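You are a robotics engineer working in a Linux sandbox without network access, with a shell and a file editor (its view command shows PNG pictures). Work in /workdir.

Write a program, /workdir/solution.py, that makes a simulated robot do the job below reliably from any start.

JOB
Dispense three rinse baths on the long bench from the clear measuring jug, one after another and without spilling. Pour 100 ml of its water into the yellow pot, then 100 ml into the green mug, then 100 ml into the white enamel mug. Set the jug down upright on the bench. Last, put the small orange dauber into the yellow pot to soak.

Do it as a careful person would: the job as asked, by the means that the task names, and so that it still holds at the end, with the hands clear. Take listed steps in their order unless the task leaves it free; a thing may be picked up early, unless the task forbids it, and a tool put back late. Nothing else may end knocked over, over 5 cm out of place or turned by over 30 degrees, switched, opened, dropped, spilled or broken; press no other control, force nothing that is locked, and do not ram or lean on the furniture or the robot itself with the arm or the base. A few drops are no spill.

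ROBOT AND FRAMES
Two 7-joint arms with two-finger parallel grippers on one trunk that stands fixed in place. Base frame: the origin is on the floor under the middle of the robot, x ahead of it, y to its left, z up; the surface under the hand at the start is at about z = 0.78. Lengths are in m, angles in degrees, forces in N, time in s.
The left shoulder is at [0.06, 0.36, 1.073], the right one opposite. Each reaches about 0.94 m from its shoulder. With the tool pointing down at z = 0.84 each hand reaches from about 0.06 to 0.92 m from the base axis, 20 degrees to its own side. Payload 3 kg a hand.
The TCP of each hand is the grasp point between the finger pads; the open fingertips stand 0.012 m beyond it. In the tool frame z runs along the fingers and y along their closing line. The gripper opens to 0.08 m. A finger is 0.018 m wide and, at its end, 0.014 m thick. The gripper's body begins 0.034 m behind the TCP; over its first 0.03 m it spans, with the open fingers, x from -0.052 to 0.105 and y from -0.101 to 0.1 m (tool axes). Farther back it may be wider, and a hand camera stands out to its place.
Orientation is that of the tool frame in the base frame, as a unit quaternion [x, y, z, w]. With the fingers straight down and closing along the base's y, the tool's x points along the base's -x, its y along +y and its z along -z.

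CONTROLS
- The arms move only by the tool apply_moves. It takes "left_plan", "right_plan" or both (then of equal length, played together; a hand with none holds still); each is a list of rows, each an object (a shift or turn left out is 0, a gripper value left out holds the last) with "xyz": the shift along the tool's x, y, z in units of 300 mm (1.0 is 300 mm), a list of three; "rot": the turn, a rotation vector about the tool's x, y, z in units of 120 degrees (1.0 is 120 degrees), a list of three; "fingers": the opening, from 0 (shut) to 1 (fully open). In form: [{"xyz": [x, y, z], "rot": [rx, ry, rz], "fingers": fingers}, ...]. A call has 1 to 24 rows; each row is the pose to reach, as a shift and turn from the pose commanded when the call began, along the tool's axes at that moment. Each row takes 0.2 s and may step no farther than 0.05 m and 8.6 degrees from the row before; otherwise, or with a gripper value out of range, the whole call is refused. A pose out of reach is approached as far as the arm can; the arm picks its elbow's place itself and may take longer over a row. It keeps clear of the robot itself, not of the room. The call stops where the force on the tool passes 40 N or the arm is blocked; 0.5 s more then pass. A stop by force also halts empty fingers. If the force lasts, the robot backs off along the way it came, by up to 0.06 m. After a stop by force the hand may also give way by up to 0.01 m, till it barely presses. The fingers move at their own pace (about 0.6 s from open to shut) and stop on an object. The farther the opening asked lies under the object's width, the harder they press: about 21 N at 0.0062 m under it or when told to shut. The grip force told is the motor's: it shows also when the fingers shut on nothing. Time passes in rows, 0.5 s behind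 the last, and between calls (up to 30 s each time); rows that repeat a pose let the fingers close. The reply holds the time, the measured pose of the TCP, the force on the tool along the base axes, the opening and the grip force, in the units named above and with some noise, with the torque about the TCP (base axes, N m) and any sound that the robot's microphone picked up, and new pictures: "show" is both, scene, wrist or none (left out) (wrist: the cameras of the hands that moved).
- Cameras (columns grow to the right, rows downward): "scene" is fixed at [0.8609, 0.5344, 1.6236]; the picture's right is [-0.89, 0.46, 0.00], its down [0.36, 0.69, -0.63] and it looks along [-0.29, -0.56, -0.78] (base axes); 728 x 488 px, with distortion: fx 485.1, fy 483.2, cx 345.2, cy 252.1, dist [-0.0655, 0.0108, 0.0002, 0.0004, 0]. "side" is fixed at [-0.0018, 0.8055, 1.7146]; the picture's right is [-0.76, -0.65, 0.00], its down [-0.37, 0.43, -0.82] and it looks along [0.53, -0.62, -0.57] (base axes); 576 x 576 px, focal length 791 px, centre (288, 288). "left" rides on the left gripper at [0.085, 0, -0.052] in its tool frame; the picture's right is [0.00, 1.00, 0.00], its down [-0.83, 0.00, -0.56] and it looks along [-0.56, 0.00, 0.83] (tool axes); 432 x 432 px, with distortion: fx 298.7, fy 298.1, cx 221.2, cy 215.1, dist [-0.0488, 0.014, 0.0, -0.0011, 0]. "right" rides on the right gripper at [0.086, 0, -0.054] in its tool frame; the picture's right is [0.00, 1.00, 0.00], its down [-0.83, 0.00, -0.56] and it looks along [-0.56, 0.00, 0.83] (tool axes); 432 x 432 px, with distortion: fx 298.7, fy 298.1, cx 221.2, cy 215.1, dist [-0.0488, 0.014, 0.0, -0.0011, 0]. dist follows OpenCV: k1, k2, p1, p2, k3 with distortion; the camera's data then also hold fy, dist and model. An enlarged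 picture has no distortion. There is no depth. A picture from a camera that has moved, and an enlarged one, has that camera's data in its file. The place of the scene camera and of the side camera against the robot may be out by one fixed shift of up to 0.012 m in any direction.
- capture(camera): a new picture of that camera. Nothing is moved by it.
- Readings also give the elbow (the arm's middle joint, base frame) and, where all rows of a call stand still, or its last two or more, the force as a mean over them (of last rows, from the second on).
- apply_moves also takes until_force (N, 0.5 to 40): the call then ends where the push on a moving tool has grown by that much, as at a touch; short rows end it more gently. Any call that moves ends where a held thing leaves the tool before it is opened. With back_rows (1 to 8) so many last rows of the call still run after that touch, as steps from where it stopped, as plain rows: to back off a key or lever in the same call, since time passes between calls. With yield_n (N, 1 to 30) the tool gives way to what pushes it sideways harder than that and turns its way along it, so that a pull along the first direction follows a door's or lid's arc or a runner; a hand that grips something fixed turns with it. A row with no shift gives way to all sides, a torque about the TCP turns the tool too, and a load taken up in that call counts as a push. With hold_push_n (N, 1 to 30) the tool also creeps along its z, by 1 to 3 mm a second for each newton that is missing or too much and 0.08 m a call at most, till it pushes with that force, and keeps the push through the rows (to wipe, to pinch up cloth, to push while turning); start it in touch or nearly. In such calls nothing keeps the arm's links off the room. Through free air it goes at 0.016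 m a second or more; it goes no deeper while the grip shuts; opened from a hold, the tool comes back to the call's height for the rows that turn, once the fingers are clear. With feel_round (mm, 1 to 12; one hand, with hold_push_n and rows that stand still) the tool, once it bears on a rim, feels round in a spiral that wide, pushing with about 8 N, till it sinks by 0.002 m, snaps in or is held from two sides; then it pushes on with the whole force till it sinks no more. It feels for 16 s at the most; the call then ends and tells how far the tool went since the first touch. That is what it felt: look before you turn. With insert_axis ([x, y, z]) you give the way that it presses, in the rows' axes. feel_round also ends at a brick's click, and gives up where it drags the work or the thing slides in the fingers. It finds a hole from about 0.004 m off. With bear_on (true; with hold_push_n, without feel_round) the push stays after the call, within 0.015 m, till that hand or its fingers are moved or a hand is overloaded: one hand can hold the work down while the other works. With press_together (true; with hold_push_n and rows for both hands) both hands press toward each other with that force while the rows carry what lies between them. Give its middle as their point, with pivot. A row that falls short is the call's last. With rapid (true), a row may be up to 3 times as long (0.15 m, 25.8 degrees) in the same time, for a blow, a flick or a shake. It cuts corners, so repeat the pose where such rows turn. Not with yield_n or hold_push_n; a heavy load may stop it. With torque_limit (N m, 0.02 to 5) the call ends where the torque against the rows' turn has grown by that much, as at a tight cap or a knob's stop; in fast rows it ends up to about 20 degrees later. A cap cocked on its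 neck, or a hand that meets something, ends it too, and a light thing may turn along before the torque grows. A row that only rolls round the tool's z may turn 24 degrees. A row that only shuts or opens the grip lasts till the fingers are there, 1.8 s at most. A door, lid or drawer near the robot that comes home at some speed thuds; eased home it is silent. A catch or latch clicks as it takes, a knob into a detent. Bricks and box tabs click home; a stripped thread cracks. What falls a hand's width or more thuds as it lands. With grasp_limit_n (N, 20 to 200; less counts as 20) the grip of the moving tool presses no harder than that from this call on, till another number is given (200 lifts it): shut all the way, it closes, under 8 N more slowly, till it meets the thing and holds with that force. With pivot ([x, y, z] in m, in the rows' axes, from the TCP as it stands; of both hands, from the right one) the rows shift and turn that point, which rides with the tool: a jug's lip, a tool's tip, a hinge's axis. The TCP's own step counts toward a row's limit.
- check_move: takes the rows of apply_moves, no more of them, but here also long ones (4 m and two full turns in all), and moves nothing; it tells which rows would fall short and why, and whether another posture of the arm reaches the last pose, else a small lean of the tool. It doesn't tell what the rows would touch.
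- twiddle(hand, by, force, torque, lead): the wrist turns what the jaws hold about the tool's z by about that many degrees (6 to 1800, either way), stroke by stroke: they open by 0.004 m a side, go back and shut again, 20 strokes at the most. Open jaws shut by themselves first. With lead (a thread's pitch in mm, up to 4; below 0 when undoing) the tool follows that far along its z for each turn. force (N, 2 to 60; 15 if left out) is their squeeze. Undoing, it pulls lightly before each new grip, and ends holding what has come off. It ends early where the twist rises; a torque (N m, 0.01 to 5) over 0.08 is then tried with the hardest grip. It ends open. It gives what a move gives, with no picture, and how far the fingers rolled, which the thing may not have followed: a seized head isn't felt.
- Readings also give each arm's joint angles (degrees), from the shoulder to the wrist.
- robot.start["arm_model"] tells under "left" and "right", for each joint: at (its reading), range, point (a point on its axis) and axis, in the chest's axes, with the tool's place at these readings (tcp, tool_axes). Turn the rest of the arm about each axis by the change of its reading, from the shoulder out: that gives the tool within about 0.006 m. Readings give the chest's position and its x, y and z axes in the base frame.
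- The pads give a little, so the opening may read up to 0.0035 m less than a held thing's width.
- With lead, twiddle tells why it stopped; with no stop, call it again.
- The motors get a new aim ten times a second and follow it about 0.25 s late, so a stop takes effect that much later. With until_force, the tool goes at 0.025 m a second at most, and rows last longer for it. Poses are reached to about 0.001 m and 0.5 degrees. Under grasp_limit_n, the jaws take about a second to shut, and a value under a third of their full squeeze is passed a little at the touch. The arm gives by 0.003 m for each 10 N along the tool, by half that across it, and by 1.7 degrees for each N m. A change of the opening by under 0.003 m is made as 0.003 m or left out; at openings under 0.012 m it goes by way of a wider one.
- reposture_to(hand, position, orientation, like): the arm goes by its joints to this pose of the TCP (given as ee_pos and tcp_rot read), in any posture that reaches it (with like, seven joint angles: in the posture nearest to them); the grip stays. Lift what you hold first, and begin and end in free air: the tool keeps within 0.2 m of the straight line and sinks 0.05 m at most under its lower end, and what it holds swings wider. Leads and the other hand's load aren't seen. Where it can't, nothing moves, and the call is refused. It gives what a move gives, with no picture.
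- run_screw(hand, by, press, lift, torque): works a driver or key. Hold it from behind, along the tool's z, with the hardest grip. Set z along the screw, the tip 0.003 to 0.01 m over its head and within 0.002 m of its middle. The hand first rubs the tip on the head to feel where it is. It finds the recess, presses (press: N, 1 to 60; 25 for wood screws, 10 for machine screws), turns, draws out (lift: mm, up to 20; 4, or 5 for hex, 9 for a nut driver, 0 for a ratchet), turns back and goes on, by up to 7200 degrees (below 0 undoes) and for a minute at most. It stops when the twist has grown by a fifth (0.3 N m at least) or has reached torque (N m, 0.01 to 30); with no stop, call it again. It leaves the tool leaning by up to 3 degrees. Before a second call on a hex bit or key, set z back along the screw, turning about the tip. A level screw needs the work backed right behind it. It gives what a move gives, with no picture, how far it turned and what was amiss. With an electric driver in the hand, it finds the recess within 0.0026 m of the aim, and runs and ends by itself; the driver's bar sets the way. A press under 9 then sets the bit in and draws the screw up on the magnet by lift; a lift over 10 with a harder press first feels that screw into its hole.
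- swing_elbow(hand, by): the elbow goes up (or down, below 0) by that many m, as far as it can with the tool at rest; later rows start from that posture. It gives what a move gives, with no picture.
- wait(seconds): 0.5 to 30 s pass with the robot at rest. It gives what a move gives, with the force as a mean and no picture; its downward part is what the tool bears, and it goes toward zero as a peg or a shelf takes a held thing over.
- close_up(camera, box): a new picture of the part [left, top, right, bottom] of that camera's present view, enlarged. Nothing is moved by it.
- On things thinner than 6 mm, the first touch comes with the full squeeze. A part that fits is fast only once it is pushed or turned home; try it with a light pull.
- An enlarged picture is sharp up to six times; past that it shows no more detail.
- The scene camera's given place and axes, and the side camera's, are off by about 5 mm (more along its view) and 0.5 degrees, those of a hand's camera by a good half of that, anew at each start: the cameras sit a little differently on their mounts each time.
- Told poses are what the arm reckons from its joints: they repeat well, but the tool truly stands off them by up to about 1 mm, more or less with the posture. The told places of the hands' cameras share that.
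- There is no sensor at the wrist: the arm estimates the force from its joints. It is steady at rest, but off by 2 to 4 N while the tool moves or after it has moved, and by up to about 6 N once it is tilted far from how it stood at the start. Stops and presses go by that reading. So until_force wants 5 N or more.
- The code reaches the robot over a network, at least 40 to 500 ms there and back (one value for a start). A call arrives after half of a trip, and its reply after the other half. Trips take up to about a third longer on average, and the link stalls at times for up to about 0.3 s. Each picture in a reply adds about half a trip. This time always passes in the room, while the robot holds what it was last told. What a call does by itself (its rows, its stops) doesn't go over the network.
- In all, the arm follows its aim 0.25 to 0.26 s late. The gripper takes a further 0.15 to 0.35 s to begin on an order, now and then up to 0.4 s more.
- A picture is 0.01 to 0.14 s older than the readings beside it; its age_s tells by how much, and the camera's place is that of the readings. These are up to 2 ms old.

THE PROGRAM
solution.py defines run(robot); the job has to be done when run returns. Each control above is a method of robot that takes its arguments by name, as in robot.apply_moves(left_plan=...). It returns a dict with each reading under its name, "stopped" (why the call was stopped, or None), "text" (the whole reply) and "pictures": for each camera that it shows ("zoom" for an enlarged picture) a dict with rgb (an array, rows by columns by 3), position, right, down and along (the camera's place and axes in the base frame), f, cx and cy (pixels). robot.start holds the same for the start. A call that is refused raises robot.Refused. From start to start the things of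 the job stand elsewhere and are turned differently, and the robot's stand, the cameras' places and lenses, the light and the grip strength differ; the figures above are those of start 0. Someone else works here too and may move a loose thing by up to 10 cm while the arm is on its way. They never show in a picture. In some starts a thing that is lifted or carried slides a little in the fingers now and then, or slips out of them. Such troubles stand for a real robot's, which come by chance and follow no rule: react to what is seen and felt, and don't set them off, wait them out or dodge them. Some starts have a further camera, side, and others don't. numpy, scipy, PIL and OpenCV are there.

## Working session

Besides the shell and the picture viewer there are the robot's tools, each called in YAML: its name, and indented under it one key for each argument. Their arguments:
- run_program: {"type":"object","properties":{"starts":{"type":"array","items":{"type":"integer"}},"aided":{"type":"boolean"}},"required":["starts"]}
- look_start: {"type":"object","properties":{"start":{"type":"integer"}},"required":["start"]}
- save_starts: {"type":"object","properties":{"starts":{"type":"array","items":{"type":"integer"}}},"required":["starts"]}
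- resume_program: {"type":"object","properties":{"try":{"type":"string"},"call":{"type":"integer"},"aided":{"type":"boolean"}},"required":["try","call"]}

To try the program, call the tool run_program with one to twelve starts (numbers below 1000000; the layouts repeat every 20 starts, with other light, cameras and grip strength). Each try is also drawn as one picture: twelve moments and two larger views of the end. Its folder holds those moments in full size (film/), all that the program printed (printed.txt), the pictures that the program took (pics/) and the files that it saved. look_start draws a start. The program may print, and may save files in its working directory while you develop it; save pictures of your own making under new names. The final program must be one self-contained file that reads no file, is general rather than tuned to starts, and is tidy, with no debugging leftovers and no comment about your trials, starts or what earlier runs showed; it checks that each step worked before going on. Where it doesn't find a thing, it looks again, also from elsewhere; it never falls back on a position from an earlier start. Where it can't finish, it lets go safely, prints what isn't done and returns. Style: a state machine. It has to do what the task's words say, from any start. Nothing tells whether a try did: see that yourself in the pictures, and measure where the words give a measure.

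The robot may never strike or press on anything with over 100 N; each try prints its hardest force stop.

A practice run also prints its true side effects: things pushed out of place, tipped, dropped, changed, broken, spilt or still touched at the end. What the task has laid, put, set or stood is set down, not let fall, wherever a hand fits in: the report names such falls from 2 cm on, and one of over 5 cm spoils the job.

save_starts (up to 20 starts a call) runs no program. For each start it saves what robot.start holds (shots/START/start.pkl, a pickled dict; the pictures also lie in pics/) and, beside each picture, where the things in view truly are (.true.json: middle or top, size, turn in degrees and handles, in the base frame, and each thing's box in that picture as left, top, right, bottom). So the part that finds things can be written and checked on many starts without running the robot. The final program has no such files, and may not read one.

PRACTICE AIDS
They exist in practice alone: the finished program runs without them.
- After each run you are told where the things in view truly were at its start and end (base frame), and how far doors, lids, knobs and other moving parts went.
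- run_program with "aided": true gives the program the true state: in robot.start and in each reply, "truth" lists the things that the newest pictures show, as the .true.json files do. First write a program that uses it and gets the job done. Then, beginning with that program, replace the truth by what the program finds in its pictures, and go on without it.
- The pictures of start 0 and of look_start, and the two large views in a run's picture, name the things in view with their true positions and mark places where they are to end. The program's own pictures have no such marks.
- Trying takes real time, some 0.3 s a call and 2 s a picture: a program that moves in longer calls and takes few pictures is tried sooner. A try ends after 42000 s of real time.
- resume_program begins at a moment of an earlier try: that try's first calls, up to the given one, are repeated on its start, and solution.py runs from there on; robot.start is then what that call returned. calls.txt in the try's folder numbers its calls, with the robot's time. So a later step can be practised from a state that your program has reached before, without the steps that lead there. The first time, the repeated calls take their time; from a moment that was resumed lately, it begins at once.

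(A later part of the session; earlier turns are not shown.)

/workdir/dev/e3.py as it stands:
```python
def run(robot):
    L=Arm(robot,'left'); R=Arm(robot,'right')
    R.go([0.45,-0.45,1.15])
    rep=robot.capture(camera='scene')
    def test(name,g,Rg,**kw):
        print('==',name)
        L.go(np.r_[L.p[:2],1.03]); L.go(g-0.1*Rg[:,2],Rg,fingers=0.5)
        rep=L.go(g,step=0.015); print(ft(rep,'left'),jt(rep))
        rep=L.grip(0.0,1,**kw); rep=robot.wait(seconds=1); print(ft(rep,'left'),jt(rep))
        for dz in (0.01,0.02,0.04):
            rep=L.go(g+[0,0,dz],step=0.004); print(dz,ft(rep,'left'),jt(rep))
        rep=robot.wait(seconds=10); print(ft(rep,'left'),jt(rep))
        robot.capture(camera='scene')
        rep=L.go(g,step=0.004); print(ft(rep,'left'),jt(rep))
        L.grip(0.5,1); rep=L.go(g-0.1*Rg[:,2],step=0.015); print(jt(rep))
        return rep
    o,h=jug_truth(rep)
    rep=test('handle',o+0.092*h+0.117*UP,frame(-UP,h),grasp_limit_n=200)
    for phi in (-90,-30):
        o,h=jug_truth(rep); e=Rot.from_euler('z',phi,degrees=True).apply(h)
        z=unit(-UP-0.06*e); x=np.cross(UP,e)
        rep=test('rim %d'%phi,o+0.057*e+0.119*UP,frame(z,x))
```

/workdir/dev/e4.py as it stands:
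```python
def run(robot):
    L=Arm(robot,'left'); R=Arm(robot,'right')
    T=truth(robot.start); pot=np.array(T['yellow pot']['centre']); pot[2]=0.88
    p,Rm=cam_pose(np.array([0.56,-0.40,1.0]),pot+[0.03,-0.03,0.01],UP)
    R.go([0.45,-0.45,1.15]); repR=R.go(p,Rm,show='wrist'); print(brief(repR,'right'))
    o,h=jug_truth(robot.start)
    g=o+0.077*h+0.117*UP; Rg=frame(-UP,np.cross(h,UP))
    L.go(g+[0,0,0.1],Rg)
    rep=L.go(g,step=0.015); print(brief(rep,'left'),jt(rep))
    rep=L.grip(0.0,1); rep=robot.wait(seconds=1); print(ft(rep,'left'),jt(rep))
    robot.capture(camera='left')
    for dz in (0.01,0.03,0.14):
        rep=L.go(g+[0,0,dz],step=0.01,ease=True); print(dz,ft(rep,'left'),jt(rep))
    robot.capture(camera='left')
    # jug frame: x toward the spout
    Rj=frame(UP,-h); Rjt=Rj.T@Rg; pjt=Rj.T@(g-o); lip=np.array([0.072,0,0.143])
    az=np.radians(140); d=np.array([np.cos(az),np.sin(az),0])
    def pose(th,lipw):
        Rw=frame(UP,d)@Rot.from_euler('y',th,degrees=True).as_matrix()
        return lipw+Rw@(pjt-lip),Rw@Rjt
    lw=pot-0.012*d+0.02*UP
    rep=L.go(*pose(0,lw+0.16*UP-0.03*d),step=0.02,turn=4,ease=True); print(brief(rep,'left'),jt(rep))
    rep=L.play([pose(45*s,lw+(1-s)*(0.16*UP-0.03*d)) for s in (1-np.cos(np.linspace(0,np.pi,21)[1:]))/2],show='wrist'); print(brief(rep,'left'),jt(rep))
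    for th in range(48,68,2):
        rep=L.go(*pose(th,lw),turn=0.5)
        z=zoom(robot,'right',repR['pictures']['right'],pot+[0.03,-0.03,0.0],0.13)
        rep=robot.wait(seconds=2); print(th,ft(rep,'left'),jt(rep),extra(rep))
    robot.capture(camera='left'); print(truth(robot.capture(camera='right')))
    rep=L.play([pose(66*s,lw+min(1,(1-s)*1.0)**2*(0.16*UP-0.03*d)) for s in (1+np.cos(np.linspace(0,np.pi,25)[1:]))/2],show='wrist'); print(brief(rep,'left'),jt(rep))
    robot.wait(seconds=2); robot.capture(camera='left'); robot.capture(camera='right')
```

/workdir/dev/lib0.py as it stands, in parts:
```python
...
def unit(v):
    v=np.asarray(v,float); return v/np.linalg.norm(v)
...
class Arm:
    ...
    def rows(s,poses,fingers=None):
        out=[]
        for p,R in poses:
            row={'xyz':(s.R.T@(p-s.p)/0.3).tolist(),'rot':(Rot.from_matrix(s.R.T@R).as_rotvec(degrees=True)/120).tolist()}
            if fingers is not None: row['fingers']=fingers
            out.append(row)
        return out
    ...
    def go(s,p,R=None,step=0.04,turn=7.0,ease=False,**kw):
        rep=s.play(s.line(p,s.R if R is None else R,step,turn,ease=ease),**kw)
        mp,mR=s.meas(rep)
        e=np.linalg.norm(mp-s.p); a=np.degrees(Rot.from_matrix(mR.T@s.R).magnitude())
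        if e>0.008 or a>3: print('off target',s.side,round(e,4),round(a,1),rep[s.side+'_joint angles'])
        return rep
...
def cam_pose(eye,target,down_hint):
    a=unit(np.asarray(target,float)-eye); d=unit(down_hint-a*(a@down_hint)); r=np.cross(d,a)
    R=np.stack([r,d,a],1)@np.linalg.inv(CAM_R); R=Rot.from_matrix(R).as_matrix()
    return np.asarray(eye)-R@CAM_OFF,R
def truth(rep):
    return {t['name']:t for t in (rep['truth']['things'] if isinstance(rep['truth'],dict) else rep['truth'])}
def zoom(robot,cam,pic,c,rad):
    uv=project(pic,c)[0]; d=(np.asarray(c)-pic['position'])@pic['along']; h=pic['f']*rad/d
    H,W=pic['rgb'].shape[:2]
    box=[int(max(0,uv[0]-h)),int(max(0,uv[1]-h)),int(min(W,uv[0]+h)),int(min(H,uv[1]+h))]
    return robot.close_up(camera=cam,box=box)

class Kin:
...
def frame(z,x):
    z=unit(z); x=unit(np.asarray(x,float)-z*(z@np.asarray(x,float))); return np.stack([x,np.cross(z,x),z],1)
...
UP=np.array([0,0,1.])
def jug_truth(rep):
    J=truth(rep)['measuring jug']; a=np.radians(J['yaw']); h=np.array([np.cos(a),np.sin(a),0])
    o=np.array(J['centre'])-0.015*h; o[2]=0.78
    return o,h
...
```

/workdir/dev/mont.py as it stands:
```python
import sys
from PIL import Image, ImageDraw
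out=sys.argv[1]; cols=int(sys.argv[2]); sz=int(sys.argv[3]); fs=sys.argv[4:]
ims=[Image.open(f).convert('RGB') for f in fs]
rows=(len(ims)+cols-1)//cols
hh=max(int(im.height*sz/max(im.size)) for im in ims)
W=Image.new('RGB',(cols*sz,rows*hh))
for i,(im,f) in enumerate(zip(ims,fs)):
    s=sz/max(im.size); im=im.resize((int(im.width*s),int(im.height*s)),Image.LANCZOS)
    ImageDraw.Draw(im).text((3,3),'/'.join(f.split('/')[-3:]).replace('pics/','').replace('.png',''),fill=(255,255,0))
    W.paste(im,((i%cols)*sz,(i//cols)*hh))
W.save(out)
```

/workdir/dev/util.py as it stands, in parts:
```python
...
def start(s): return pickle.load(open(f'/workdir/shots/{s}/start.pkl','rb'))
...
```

```bash
cd /workdir; d=$(ls -d runs/* | tail -1); head -12 $d/printed.txt;  python3 dev/mont.py dev/m.png 5 380 $d/pics/*zoom*.png $(ls $d/pics/*left.png | tail -n +2 | sed -n '1,4p;6p')
```

```text
ee_pos=[0.6247, -0.3226, 1.0059] force=[-1.5, 0.7, -1.1] ft_torque=[-0.21, -0.16, -0.06] opening=0.0799 grip_force=0.0 joint angles=[27.4, 1.6, -26.8, 132.9, 54.6, 33.1, -92.8]
ee_pos=[0.7785, 0.0523, 0.8975] force=[0.8, -1.7, -0.3] ft_torque=[0.11, 0.08, 0.1] opening=0.0799 grip_force=0.0 joint angles=[19.9, 56.5, 5.9, 56.6, -5.3, 67.3, 35.0] ([0.768, 0.113, 0.852], -80.0, 0, [0.78, 0.925], [[0.781, 0.033, 0.86]])
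F=[0.85, -1.55, 0.32] T=[-0.15, 0.01, 0.05] o=0.0482 g=21.3 ([0.767, 0.114, 0.853], -80.0, 0, [0.78, 0.925], [[0.781, 0.035, 0.86]])
0.01 F=[2.0, -2.1, -5.8] T=[-0.31, 0.01, 0.04] o=0.0479 g=20.2 ([0.769, 0.111, 0.856], -80.0, 3, [0.779, 0.933], [[0.782, 0.033, 0.867]])
0.03 F=[0.8, -1.3, -5.6] T=[-0.36, -0.1, 0.14] o=0.0479 g=19.9 ([0.769, 0.112, 0.878], -80.0, 3, [0.801, 0.955], [[0.782, 0.033, 0.889]])
0.14 F=[0.6, -1.3, -6.2] T=[-0.33, -0.13, -0.04] o=0.0479 g=20.0 ([0.768, 0.112, 0.988], -80.0, 3, [0.911, 1.065], [[0.782, 0.033, 1.0]])
SHORT ['left hand out of reach, approached as far as the arm can: row 4 (row 4: the arm is stretched; short by 0.007 m and 1.0 degrees)']
ee_pos=[0.7804, 0.0413, 1.0372] force=[1.2, -1.5, -5.0] ft_torque=[-0.29, 0.02, 0.08] opening=0.0479 grip_force=20.3 joint angles=[22.2, 61.3, 5.6, 27.4, -4.9, 91.1, 36.2] ([0.769, 0.101, 0.988], -79.0, 3, [0.91, 1.066], [[0.784, 0.022, 1.0]])
Traceback (most recent call last):
  File "/workdir/dev/mont.py", line 4, in <module>
    ims=[Image.open(f).convert('RGB') for f in fs]
         ~~~~~~~~~~^^^
FileNotFoundError: [Errno 2] No such file or directory: 'runs/005_start0/pics/*zoom*.png'
```

View /workdir/dev/m.png

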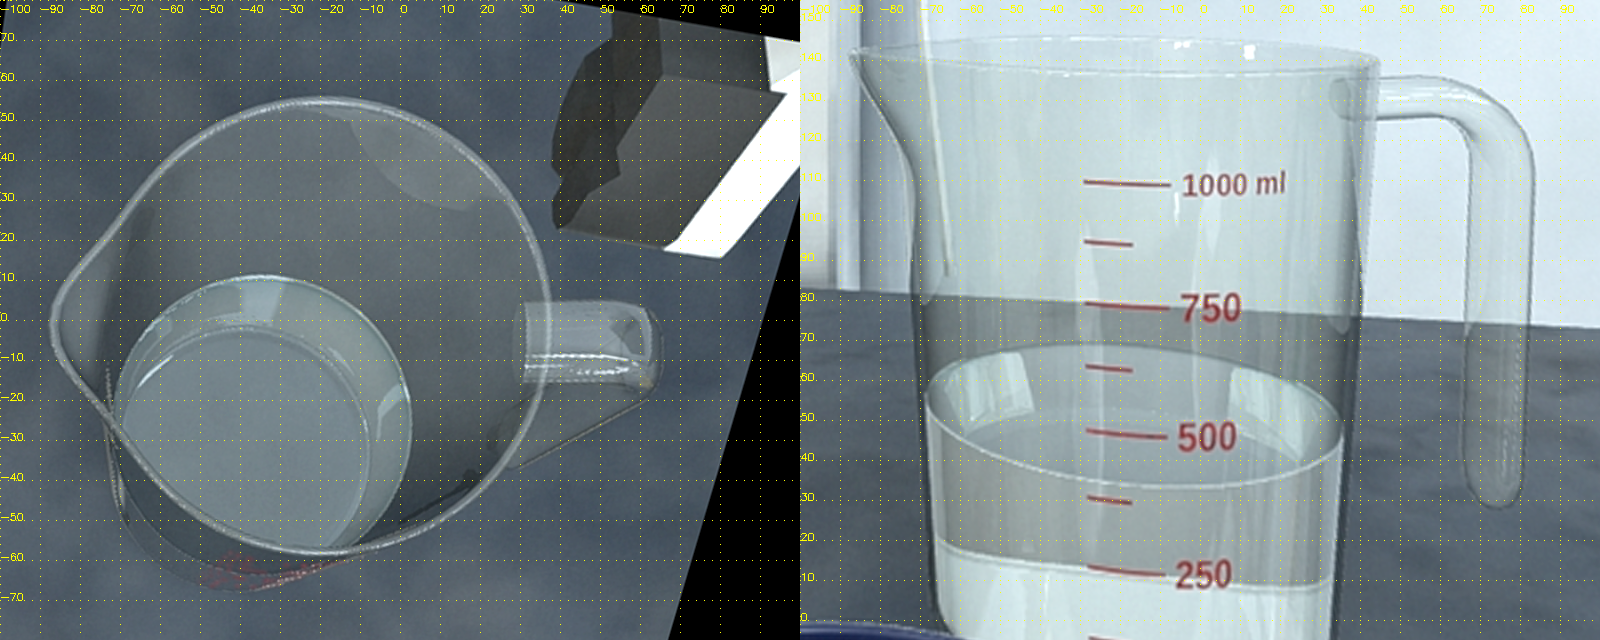

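```bash
cd /workdir; python3 - <<'E'
s=open('dev/e4.py').read()
s=s.replace("pot=np.array(T['yellow pot']['centre']); pot[2]=0.88","pot=np.array([0.489,0.033,0.875])")
s=s.replace("np.array([0.56,-0.40,1.0]),pot+[0.03,-0.03,0.01]","np.array([0.46,-0.27,1.0]),pot+[0.05,-0.0,0.01]").replace("pot+[0.03,-0.03,0.0]","pot+[0.05,0,0.0]")
s=s.replace("R.go([0.45,-0.45,1.15]); ","R.go([0.45,-0.3,1.15]); ").replace("np.radians(140)","np.radians(165)")
s=s.replace("(0.01,0.03,0.14)","(0.01,0.03,0.12)").replace("0.16*UP","0.15*UP").replace("pose(45*s","pose(42*s").replace("range(48,68,2)","range(46,66,2)").replace("66*s","64*s")
open('dev/e4.py','w').write(s)
E
cat dev/lib0.py dev/e4.py > solution.py
```

```text
(no output)
```

run_program:
  starts: [0]
  aided: true

```text
start 0: the program ran to its end; ended at 82 s after 51 calls; force stops 0; side effects: jug is still touched; picture: runs/006_start0/film.png
truly, at the start (base frame, m): measuring jug middle [0.768, 0.113, 0.852], turned -80.0 degrees; yellow pot middle [0.719, -0.147, 0.83], turned 74.0 degrees; mug middle [0.507, 0.027, 0.827], turned -19.0 degrees; enamel mug middle [0.572, 0.166, 0.82], turned 1.0 degrees; long bench top top [0.66, 0.05, 0.78], turned -180.0 degrees; mask dauber middle [0.639, -0.093, 0.807], turned -153.0 degrees
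truly, at the end (base frame, m): measuring jug middle [0.615, -0.001, 0.971], turned -15.0 degrees; yellow pot middle [0.719, -0.147, 0.83], turned 74.0 degrees; mug middle [0.501, 0.028, 0.827], turned -21.0 degrees; enamel mug middle [0.572, 0.166, 0.82], turned 1.0 degrees; long bench top top [0.66, 0.05, 0.78], turned -180.0 degrees; mask dauber middle [0.639, -0.093, 0.807], turned -153.0 degrees; power board middle [0.74, -0.48, 0.813], turned -87.0 degrees
.02, -0.07] o=0.0479 g=20.3 ([0.609, 0.001, 0.915], -15.0, 52, [0.802, 1.029], [[0.652, -0.01, 0.983]]) []
52 F=[0.19, 2.54, -6.34] T=[-0.16, -0.17, -0.23] o=0.0479 g=20.4 ([0.608, 0.002, 0.919], -16.0, 54, [0.806, 1.033], [[0.648, -0.009, 0.988]]) []
54 F=[1.99, 1.5, -5.44] T=[-0.13, 0.0, -0.1] o=0.0479 g=20.3 ([0.607, 0.002, 0.923], -16.0, 56, [0.81, 1.036], [[0.645, -0.009, 0.994]]) []
56 F=[1.24, 1.11, -4.67] T=[-0.06, -0.04, -0.06] o=0.0479 g=20.0 ([0.607, 0.002, 0.928], -16.0, 58, [0.815, 1.04], [[0.642, -0.008, 1.0]]) []
58 F=[1.98, 1.8, -4.86] T=[0.0, -0.03, -0.22] o=0.0479 g=20.1 ([0.606, 0.002, 0.931], -16.0, 60, [0.819, 1.042], [[0.638, -0.007, 1.004]]) []
60 F=[0.94, 0.84, -5.1] T=[0.02, -0.12, -0.12] o=0.0479 g=19.8 ([0.604, 0.003, 0.935], -15.0, 62, [0.824, 1.046], [[0.634, -0.005, 1.009]]) []
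62 F=[0.45, 1.39, -4.43] T=[-0.1, -0.09, -0.29] o=0.0479 g=20.7 ([0.603, 0.003, 0.938], -16.0, 64, [0.828, 1.048], [[0.631, -0.005, 1.014]]) []
64 F=[1.23, 2.45, -4.24] T=[-0.01, -0.02, -0.16] o=0.0479 g=19.9 ([0.601, 0.003, 0.942], -16.0, 66, [0.833, 1.051], [[0.626, -0.004, 1.018]]) []
{'measuring jug': {'name': 'measuring jug', 'centre': [0.601, 0.003, 0.942], 'size': [0.173, 0.12, 0.145], 'yaw': -16.0, 'tilt': 66, 'foot_top_z': [0.833, 1.051], 'handles': [[0.626, -0.004, 1.018]]}, 'yellow pot': {'name': 'yellow pot', 'centre': [0.719, -0.147, 0.83], 'size': [0.076, 0.074, 0.1], 'yaw': 74.0, 'tilt': 0, 'foot_top_z': [0.78, 0.88]}, 'mug': {'name': 'mug', 'centre': [0.501, 0.028, 0.827], 'size': [0.116, 0.078, 0.095], 'yaw': -21.0, 'tilt': 0, 'foot_top_z': [0.78, 0.875], 'handles': [[0.551, 0.008, 0.835]]}, 'enamel mug': {'name': 'enamel mug', 'centre': [0.572, 0.166, 0.82], 'size': [0.118, 0.086, 0.08], 'yaw': 1.0, 'tilt': 0, 'foot_top_z': [0.78, 0.86], 'handles': [[0.629, 0.167, 0.831]]}, 'long bench top': {'name': 'long bench top', 'top': [0.66, 0.05, 0.78], 'size': [0.36, 0.4], 'yaw': -180.0}, 'mask dauber': {'name': 'mask dauber', 'centre': [0.639, -0.093, 0.807], 'size': [0.024, 0.023, 0.054], 'yaw': -153.0, 'tilt': 0, 'foot_top_z': [0.78, 0.834]}, 'power board': {'name': 'power board', 'centre': [0.74, -0.48, 0.813], 'size': [0.17, 0.12, 0.027], 'yaw': -87.0, 'tilt': 0, 'foot_top_z': [0.8, 0.827]}}
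ee_pos=[0.6734, -0.0163, 1.0186] force=[-0.6, -0.4, -1.9] ft_torque=[-0.15, -0.31, 0.09] opening=0.0479 grip_force=20.1 joint angles=[58.8, 39.6, -38.5, 77.2, 24.8, 71.5, 94.1] ([0.615, 0.0, 0.971], -15.0, 2, [0.895, 1.048], [[0.692, -0.021, 0.982]])
```

```bash
cd /workdir; d=$(ls -d runs/* | tail -1); head -12 $d/printed.txt;  python3 dev/mont.py dev/m.png 5 380 $d/pics/*zoom*.png $(ls $d/pics/*left.png | tail -n +2 | sed -n '1,4p;6p')
```

```text
ee_pos=[0.4854, -0.1731, 1.0073] force=[-0.7, -0.5, -0.9] ft_torque=[-0.15, 0.0, -0.01] opening=0.0799 grip_force=0.0 joint angles=[52.3, -17.5, -33.4, 151.1, 43.0, 29.8, -92.4]
ee_pos=[0.7783, 0.0523, 0.8967] force=[0.0, -0.5, -0.1] ft_torque=[-0.12, -0.04, 0.1] opening=0.0799 grip_force=0.0 joint angles=[19.9, 56.4, 5.9, 57.0, -5.3, 66.9, 35.3] ([0.768, 0.113, 0.852], -80.0, 0, [0.78, 0.925], [[0.781, 0.033, 0.86]])
F=[0.18, -0.83, -0.58] T=[-0.05, -0.06, 0.07] o=0.0485 g=21.4 ([0.767, 0.113, 0.852], -80.0, 0, [0.78, 0.925], [[0.781, 0.034, 0.86]])
0.01 F=[0.1, -1.2, -5.9] T=[-0.39, -0.13, 0.05] o=0.0479 g=20.2 ([0.768, 0.111, 0.857], -80.0, 3, [0.779, 0.934], [[0.782, 0.033, 0.868]])
0.03 F=[1.8, -2.3, -6.9] T=[-0.22, 0.1, 0.01] o=0.0479 g=20.2 ([0.769, 0.112, 0.879], -80.0, 3, [0.802, 0.956], [[0.783, 0.033, 0.89]])
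0.12 F=[0.3, 0.0, -6.3] T=[-0.35, -0.09, -0.02] o=0.0479 g=19.9 ([0.768, 0.111, 0.969], -80.0, 3, [0.892, 1.046], [[0.782, 0.033, 0.98]])
ee_pos=[0.6725, -0.0163, 1.0188] force=[0.5, -1.9, -4.4] ft_torque=[0.0, -0.37, -0.01] opening=0.0479 grip_force=20.3 joint angles=[33.5, 33.5, -2.5, 78.2, 1.4, 68.2, 105.4] ([0.615, 0.0, 0.971], -16.0, 3, [0.894, 1.047], [[0.692, -0.021, 0.982]])
ee_pos=[0.6248, -0.0023, 0.98] force=[5.6, 0.8, 4.9] ft_torque=[-0.01, 0.38, -0.24] opening=0.0482 grip_force=20.3 joint angles=[76.1, 25.4, -42.8, 125.0, 6.8, -2.2, 110.0] ([0.611, 0.002, 0.905], -15.0, 43, [0.792, 1.017], [[0.662, -0.013, 0.965]])
46 F=[0.47, 0.5, -4.69] T=[0.1, -0.18, -0.05] o=0.0479 g=20.5 ([0.61, 0.001, 0.908], -15.0, 48, [0.795, 1.021], [[0.657, -0.012, 0.972]]) []
48 F=[0.47, 1.2, -6.11] T=[-0.04, -0.14, -0.12] o=0.0479 g=20.3 ([0.609, 0.001, 0.912], -15.0, 50, [0.799, 1.025], [[0.654, -0.011, 0.978]]) []
50 F=[1.7, 1.88, -6.09] T=[-0.11, -0.02, -0.07] o=0.0479 g=20.3 ([0.609, 0.001, 0.915], -15.0, 52, [0.802, 1.029], [[0.652, -0.01, 0.983]]) []
52 F=[0.19, 2.54, -6.34] T=[-0.16, -0.17, -0.23] o=0.0479 g=20.4 ([0.608, 0.002, 0.919], -16.0, 54, [0.806, 1.033], [[0.648, -0.009, 0.988]]) []
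```

View /workdir/dev/m.png

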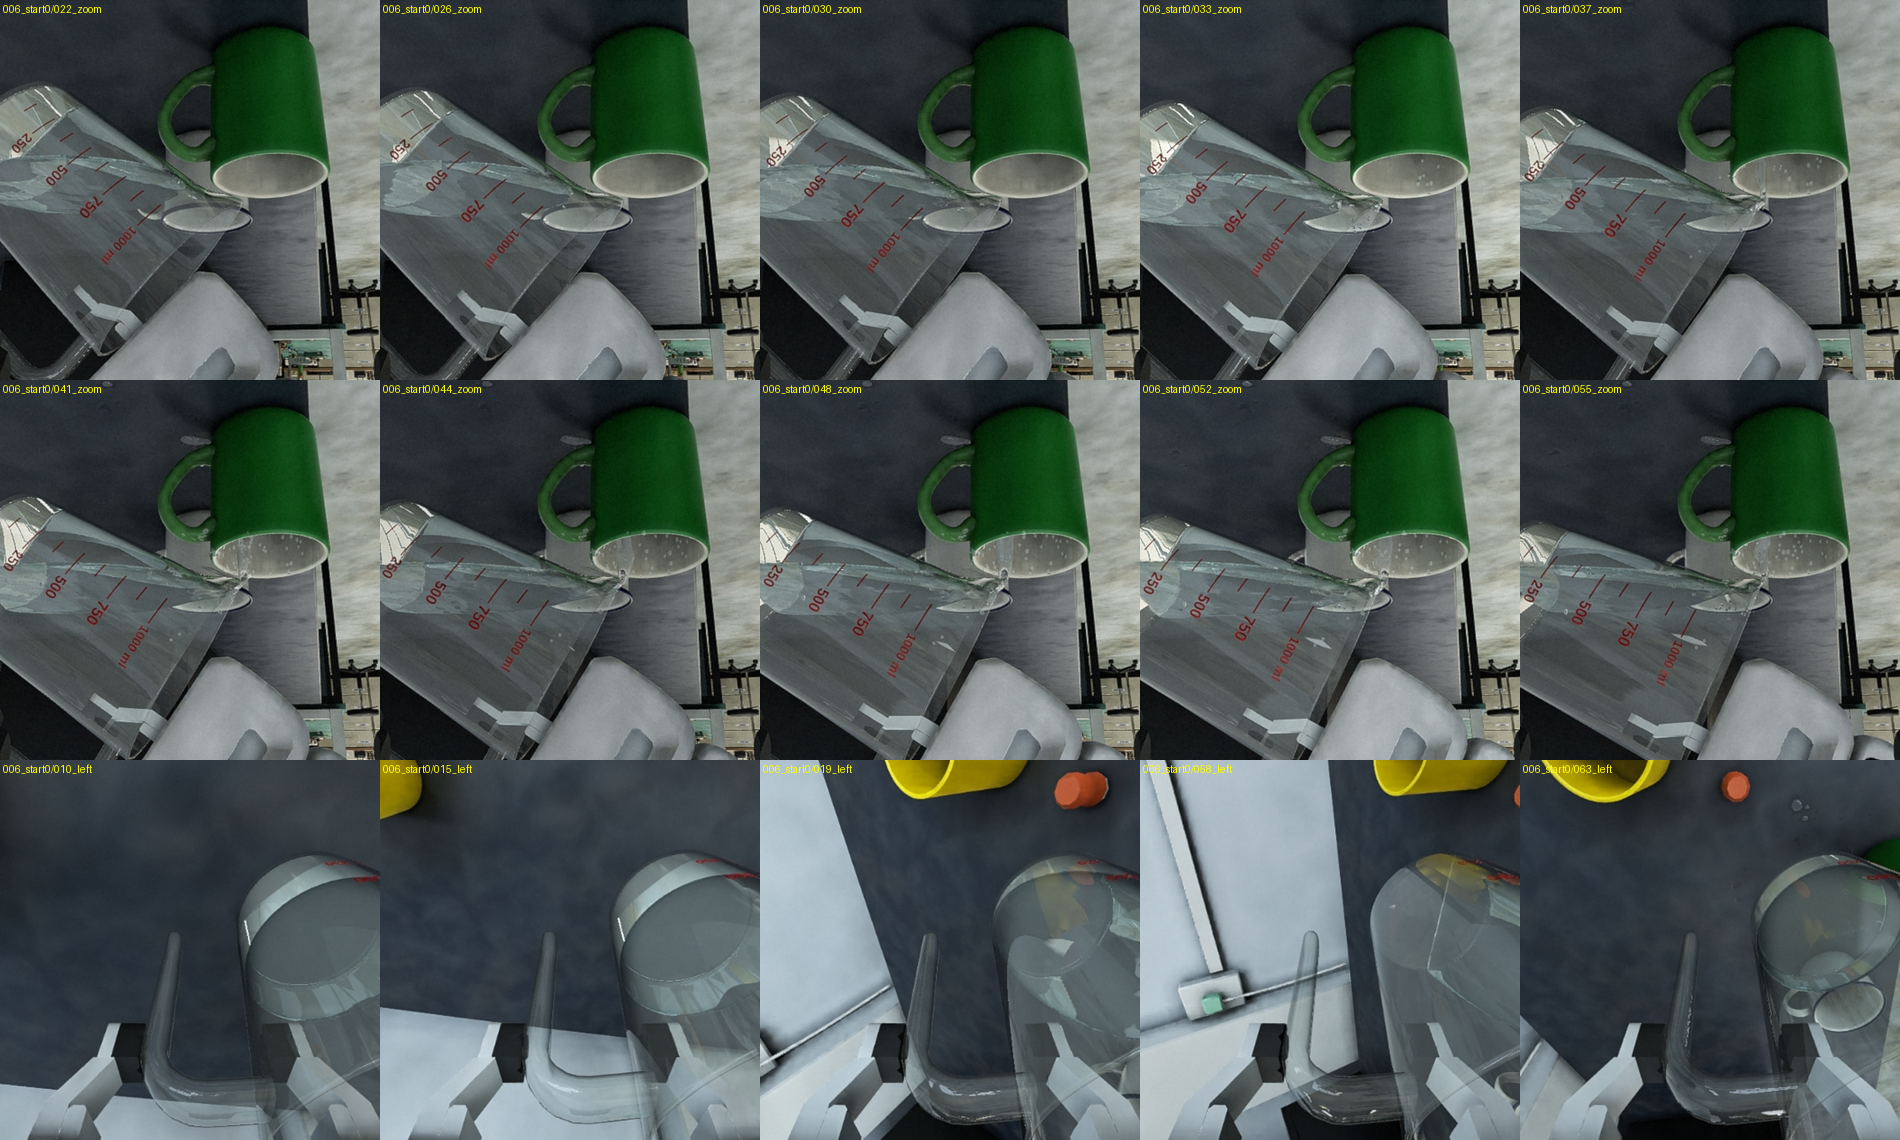

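View /workdir/dev/m.png

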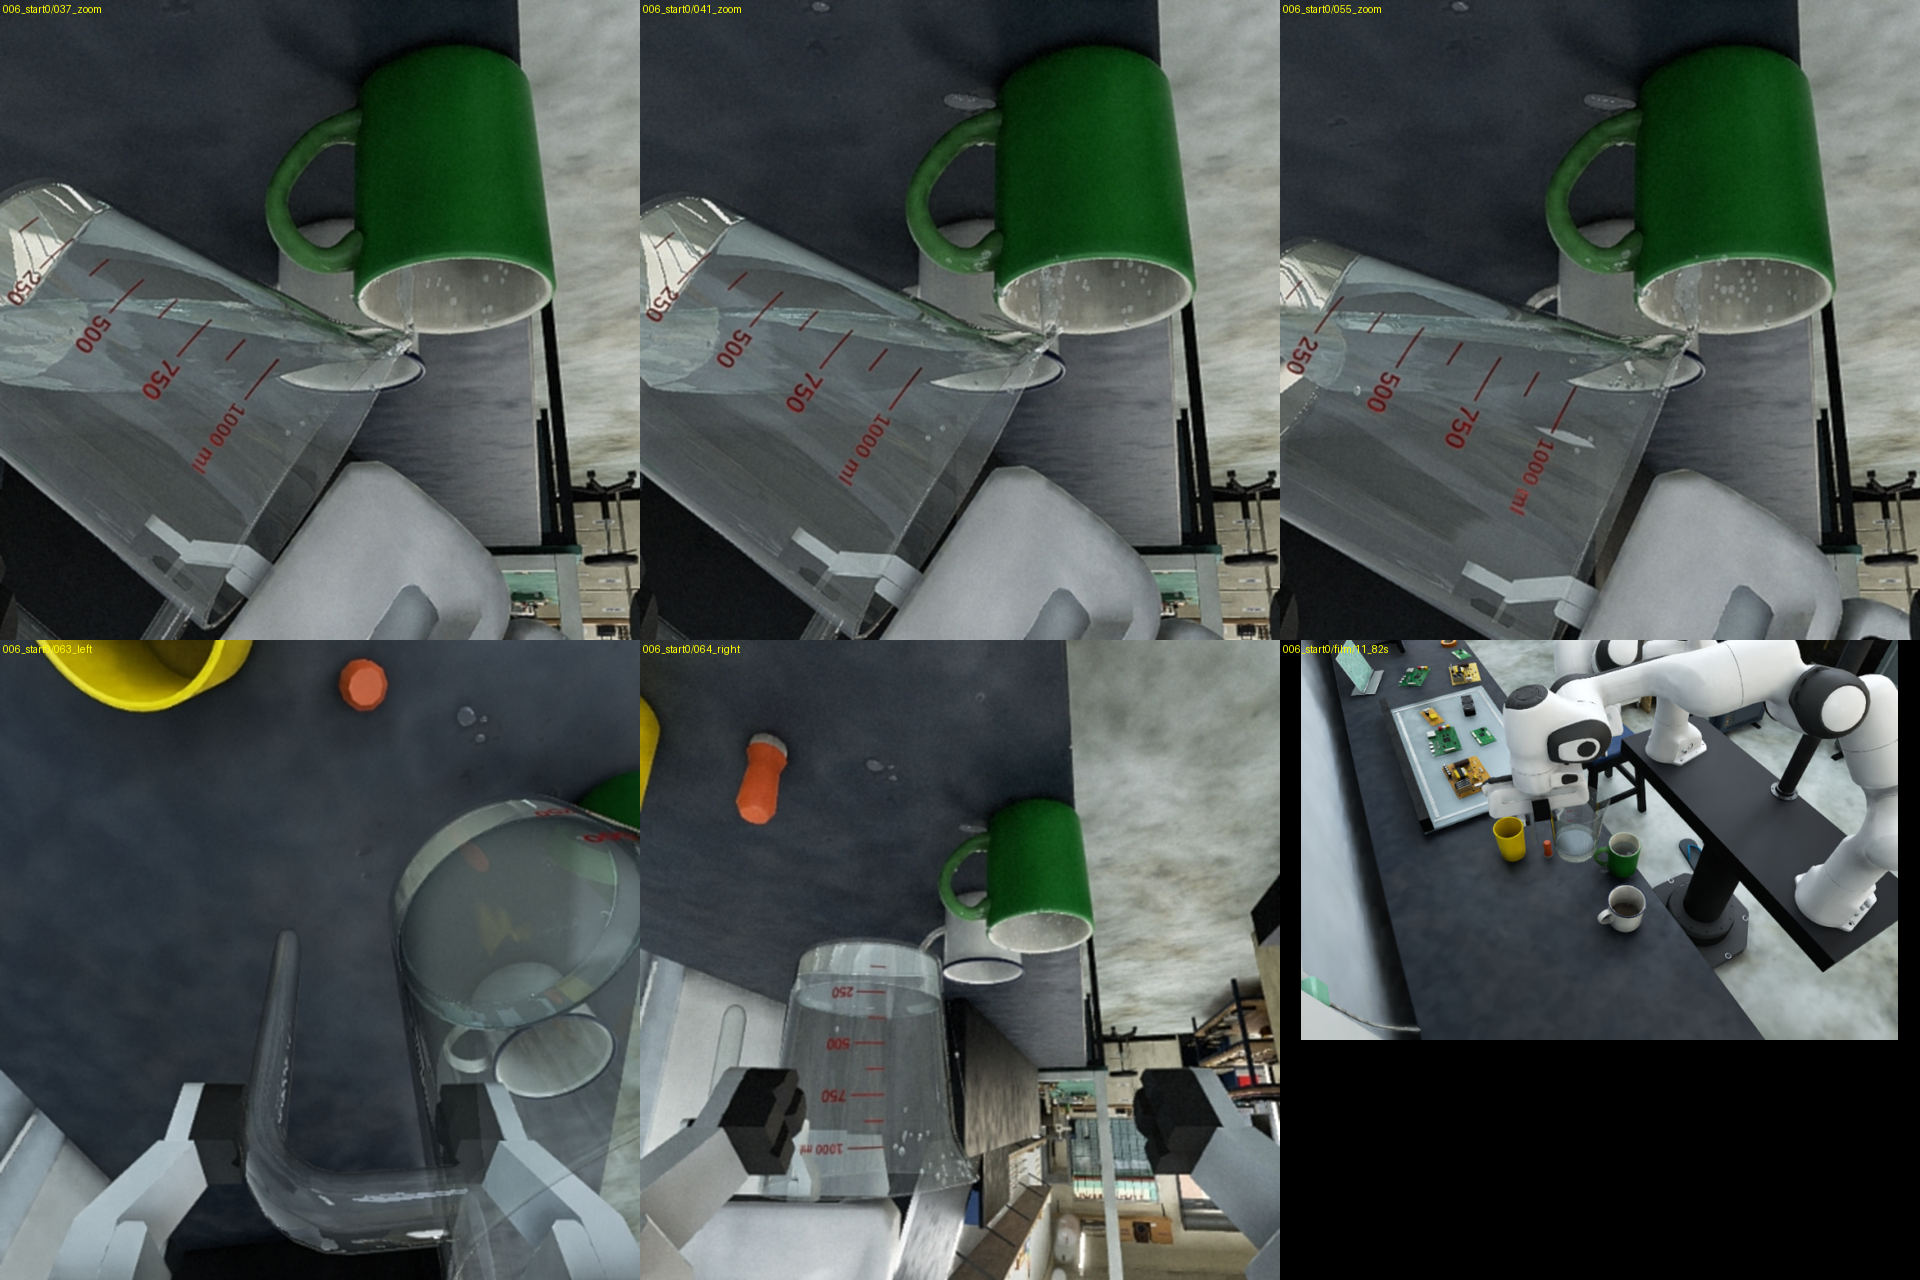

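```bash
cd /workdir; stat -c '%y %n' dev/e4.py solution.py runs/006_start0/{solution.py,film.png,printed.txt} runs/006_start0/pics/0{00_left,10_left,22_zoom,55_zoom,64_right}.png dev/e3.py runs/004_start0/film.png; cat > dev/e5.py <<'E'
def run(robot):
    A={'left':Arm(robot,'left'),'right':Arm(robot,'right')}
    K={s:Kin(robot.start['arm_model'][s],np.array(robot.start['chest position'])) for s in A}
    T=truth(robot.start)
    def view(side,c,az,el,dist,rad,tag):
        a=A[side]; az,el=np.radians([az,el])
        eye=np.array(c)+dist*np.array([np.cos(az)*np.cos(el),np.sin(az)*np.cos(el),np.sin(el)])
        best=None
        for roll in (0,30,-30,60,-60,90,-90):
            al=unit(np.array(c)-eye); hint=Rot.from_rotvec(al*np.radians(roll)).apply(np.array([-np.cos(az)*np.sin(el),-np.sin(az)*np.sin(el),np.cos(el)]))
            p,R=cam_pose(eye,np.array(c)+hint*dist*0.2,hint)
            low=min((p+R@np.array(v))[2] for v in ([0,.05,.012],[0,-.05,.012],[.105,.03,-.03],[.105,-.03,-.03],[.03,.1,-.034],[.03,-.1,-.034]))
            if low<0.935: continue
            rep=robot.check_move(**{side+'_plan':a.rows([(p,R)])})
            if 'fall short' not in rep['text']: best=(p,R); break
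        if best is None: print('no view',tag); return
        a.go(*best); robot.wait(seconds=0.5)
        rep=robot.capture(camera=side); zoom(robot,side,rep['pictures'][side],c,rad); print(tag,side,roll)
    A['right'].go([0.4,-0.5,1.2])
    o,h=jug_truth(robot.start)
    for az,el in ((170,62),(120,55),(100,30),(140,30),(185,32),(215,45)):
        view('left',o+0.075*UP,az,el,0.31,0.115,'jug')
    for n in ('enamel mug','mug'):
        for az,el in ((170,70),(110,45),(180,35)):
            view('left',T[n]['centre'],az,el,0.28,0.085,n)
    A['left'].go([0.4,0.5,1.2],frame(-UP,[-1,0,0]))
    for n,r in (('yellow pot',0.075),('mask dauber',0.045)):
        for az,el in ((190,72),(250,45),(205,32)):
            view('right',T[n]['centre'],az,el,0.28,r,n)
    for az,el in ((240,55),(255,33)):
        view('right',o+0.075*UP,az,el,0.31,0.115,'jug')
E
cat dev/lib0.py dev/e5.py > solution.py
```

```text
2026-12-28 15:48:14.363253915 +0000 dev/e4.py
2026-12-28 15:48:14.368142852 +0000 solution.py
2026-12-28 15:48:51.032255796 +0000 runs/006_start0/solution.py
1970-01-01 00:00:00.000000000 +0000 runs/006_start0/film.png
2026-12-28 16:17:52.837478451 +0000 runs/006_start0/printed.txt
1970-01-01 00:00:00.000000000 +0000 runs/006_start0/pics/000_left.png
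1970-01-01 00:00:00.000000000 +0000 runs/006_start0/pics/010_left.png
1970-01-01 00:00:00.000000000 +0000 runs/006_start0/pics/022_zoom.png
1970-01-01 00:00:00.000000000 +0000 runs/006_start0/pics/055_zoom.png
1970-01-01 00:00:00.000000000 +0000 runs/006_start0/pics/064_right.png
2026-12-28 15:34:51.212117688 +0000 dev/e3.py
1970-01-01 00:00:00.000000000 +0000 runs/004_start0/film.png
```

run_program:
  starts: [0]
  aided: true

```text
start 0: the program ran to its end; ended at 75 s after 100 calls; force stops 0; side effects: none; picture: runs/007_start0/film.png
truly, at the start (base frame, m): measuring jug middle [0.768, 0.113, 0.852], turned -80.0 degrees; yellow pot middle [0.719, -0.147, 0.83], turned 74.0 degrees; mug middle [0.507, 0.027, 0.827], turned -19.0 degrees; enamel mug middle [0.572, 0.166, 0.82], turned 1.0 degrees; long bench top top [0.66, 0.05, 0.78], turned -180.0 degrees; mask dauber middle [0.639, -0.093, 0.807], turned -153.0 degrees
truly, at the end (base frame, m): measuring jug middle [0.768, 0.113, 0.852], turned -80.0 degrees; yellow pot middle [0.719, -0.147, 0.83], turned 74.0 degrees; mug middle [0.507, 0.027, 0.827], turned -19.0 degrees; enamel mug middle [0.572, 0.166, 0.82], turned 1.0 degrees; long bench top top [0.66, 0.05, 0.78], turned -180.0 degrees; mask dauber middle [0.639, -0.093, 0.807], turned -153.0 degrees
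jug left 0
jug left 0
jug left 0
jug left 0
jug left 0
jug left 0
enamel mug left 0
enamel mug left 0
enamel mug left 0
mug left 0
mug left 0
mug left 0
yellow pot right 0
yellow pot right 0
yellow pot right 0
mask dauber right 0
mask dauber right 0
no view mask dauber
jug right 0
jug right 0
```

```bash
cd /workdir; d=$(ls -d runs/* | tail -1); python3 dev/mont.py dev/m.png 5 380 $d/pics/*zoom*.png
```

```text
(no output)
```

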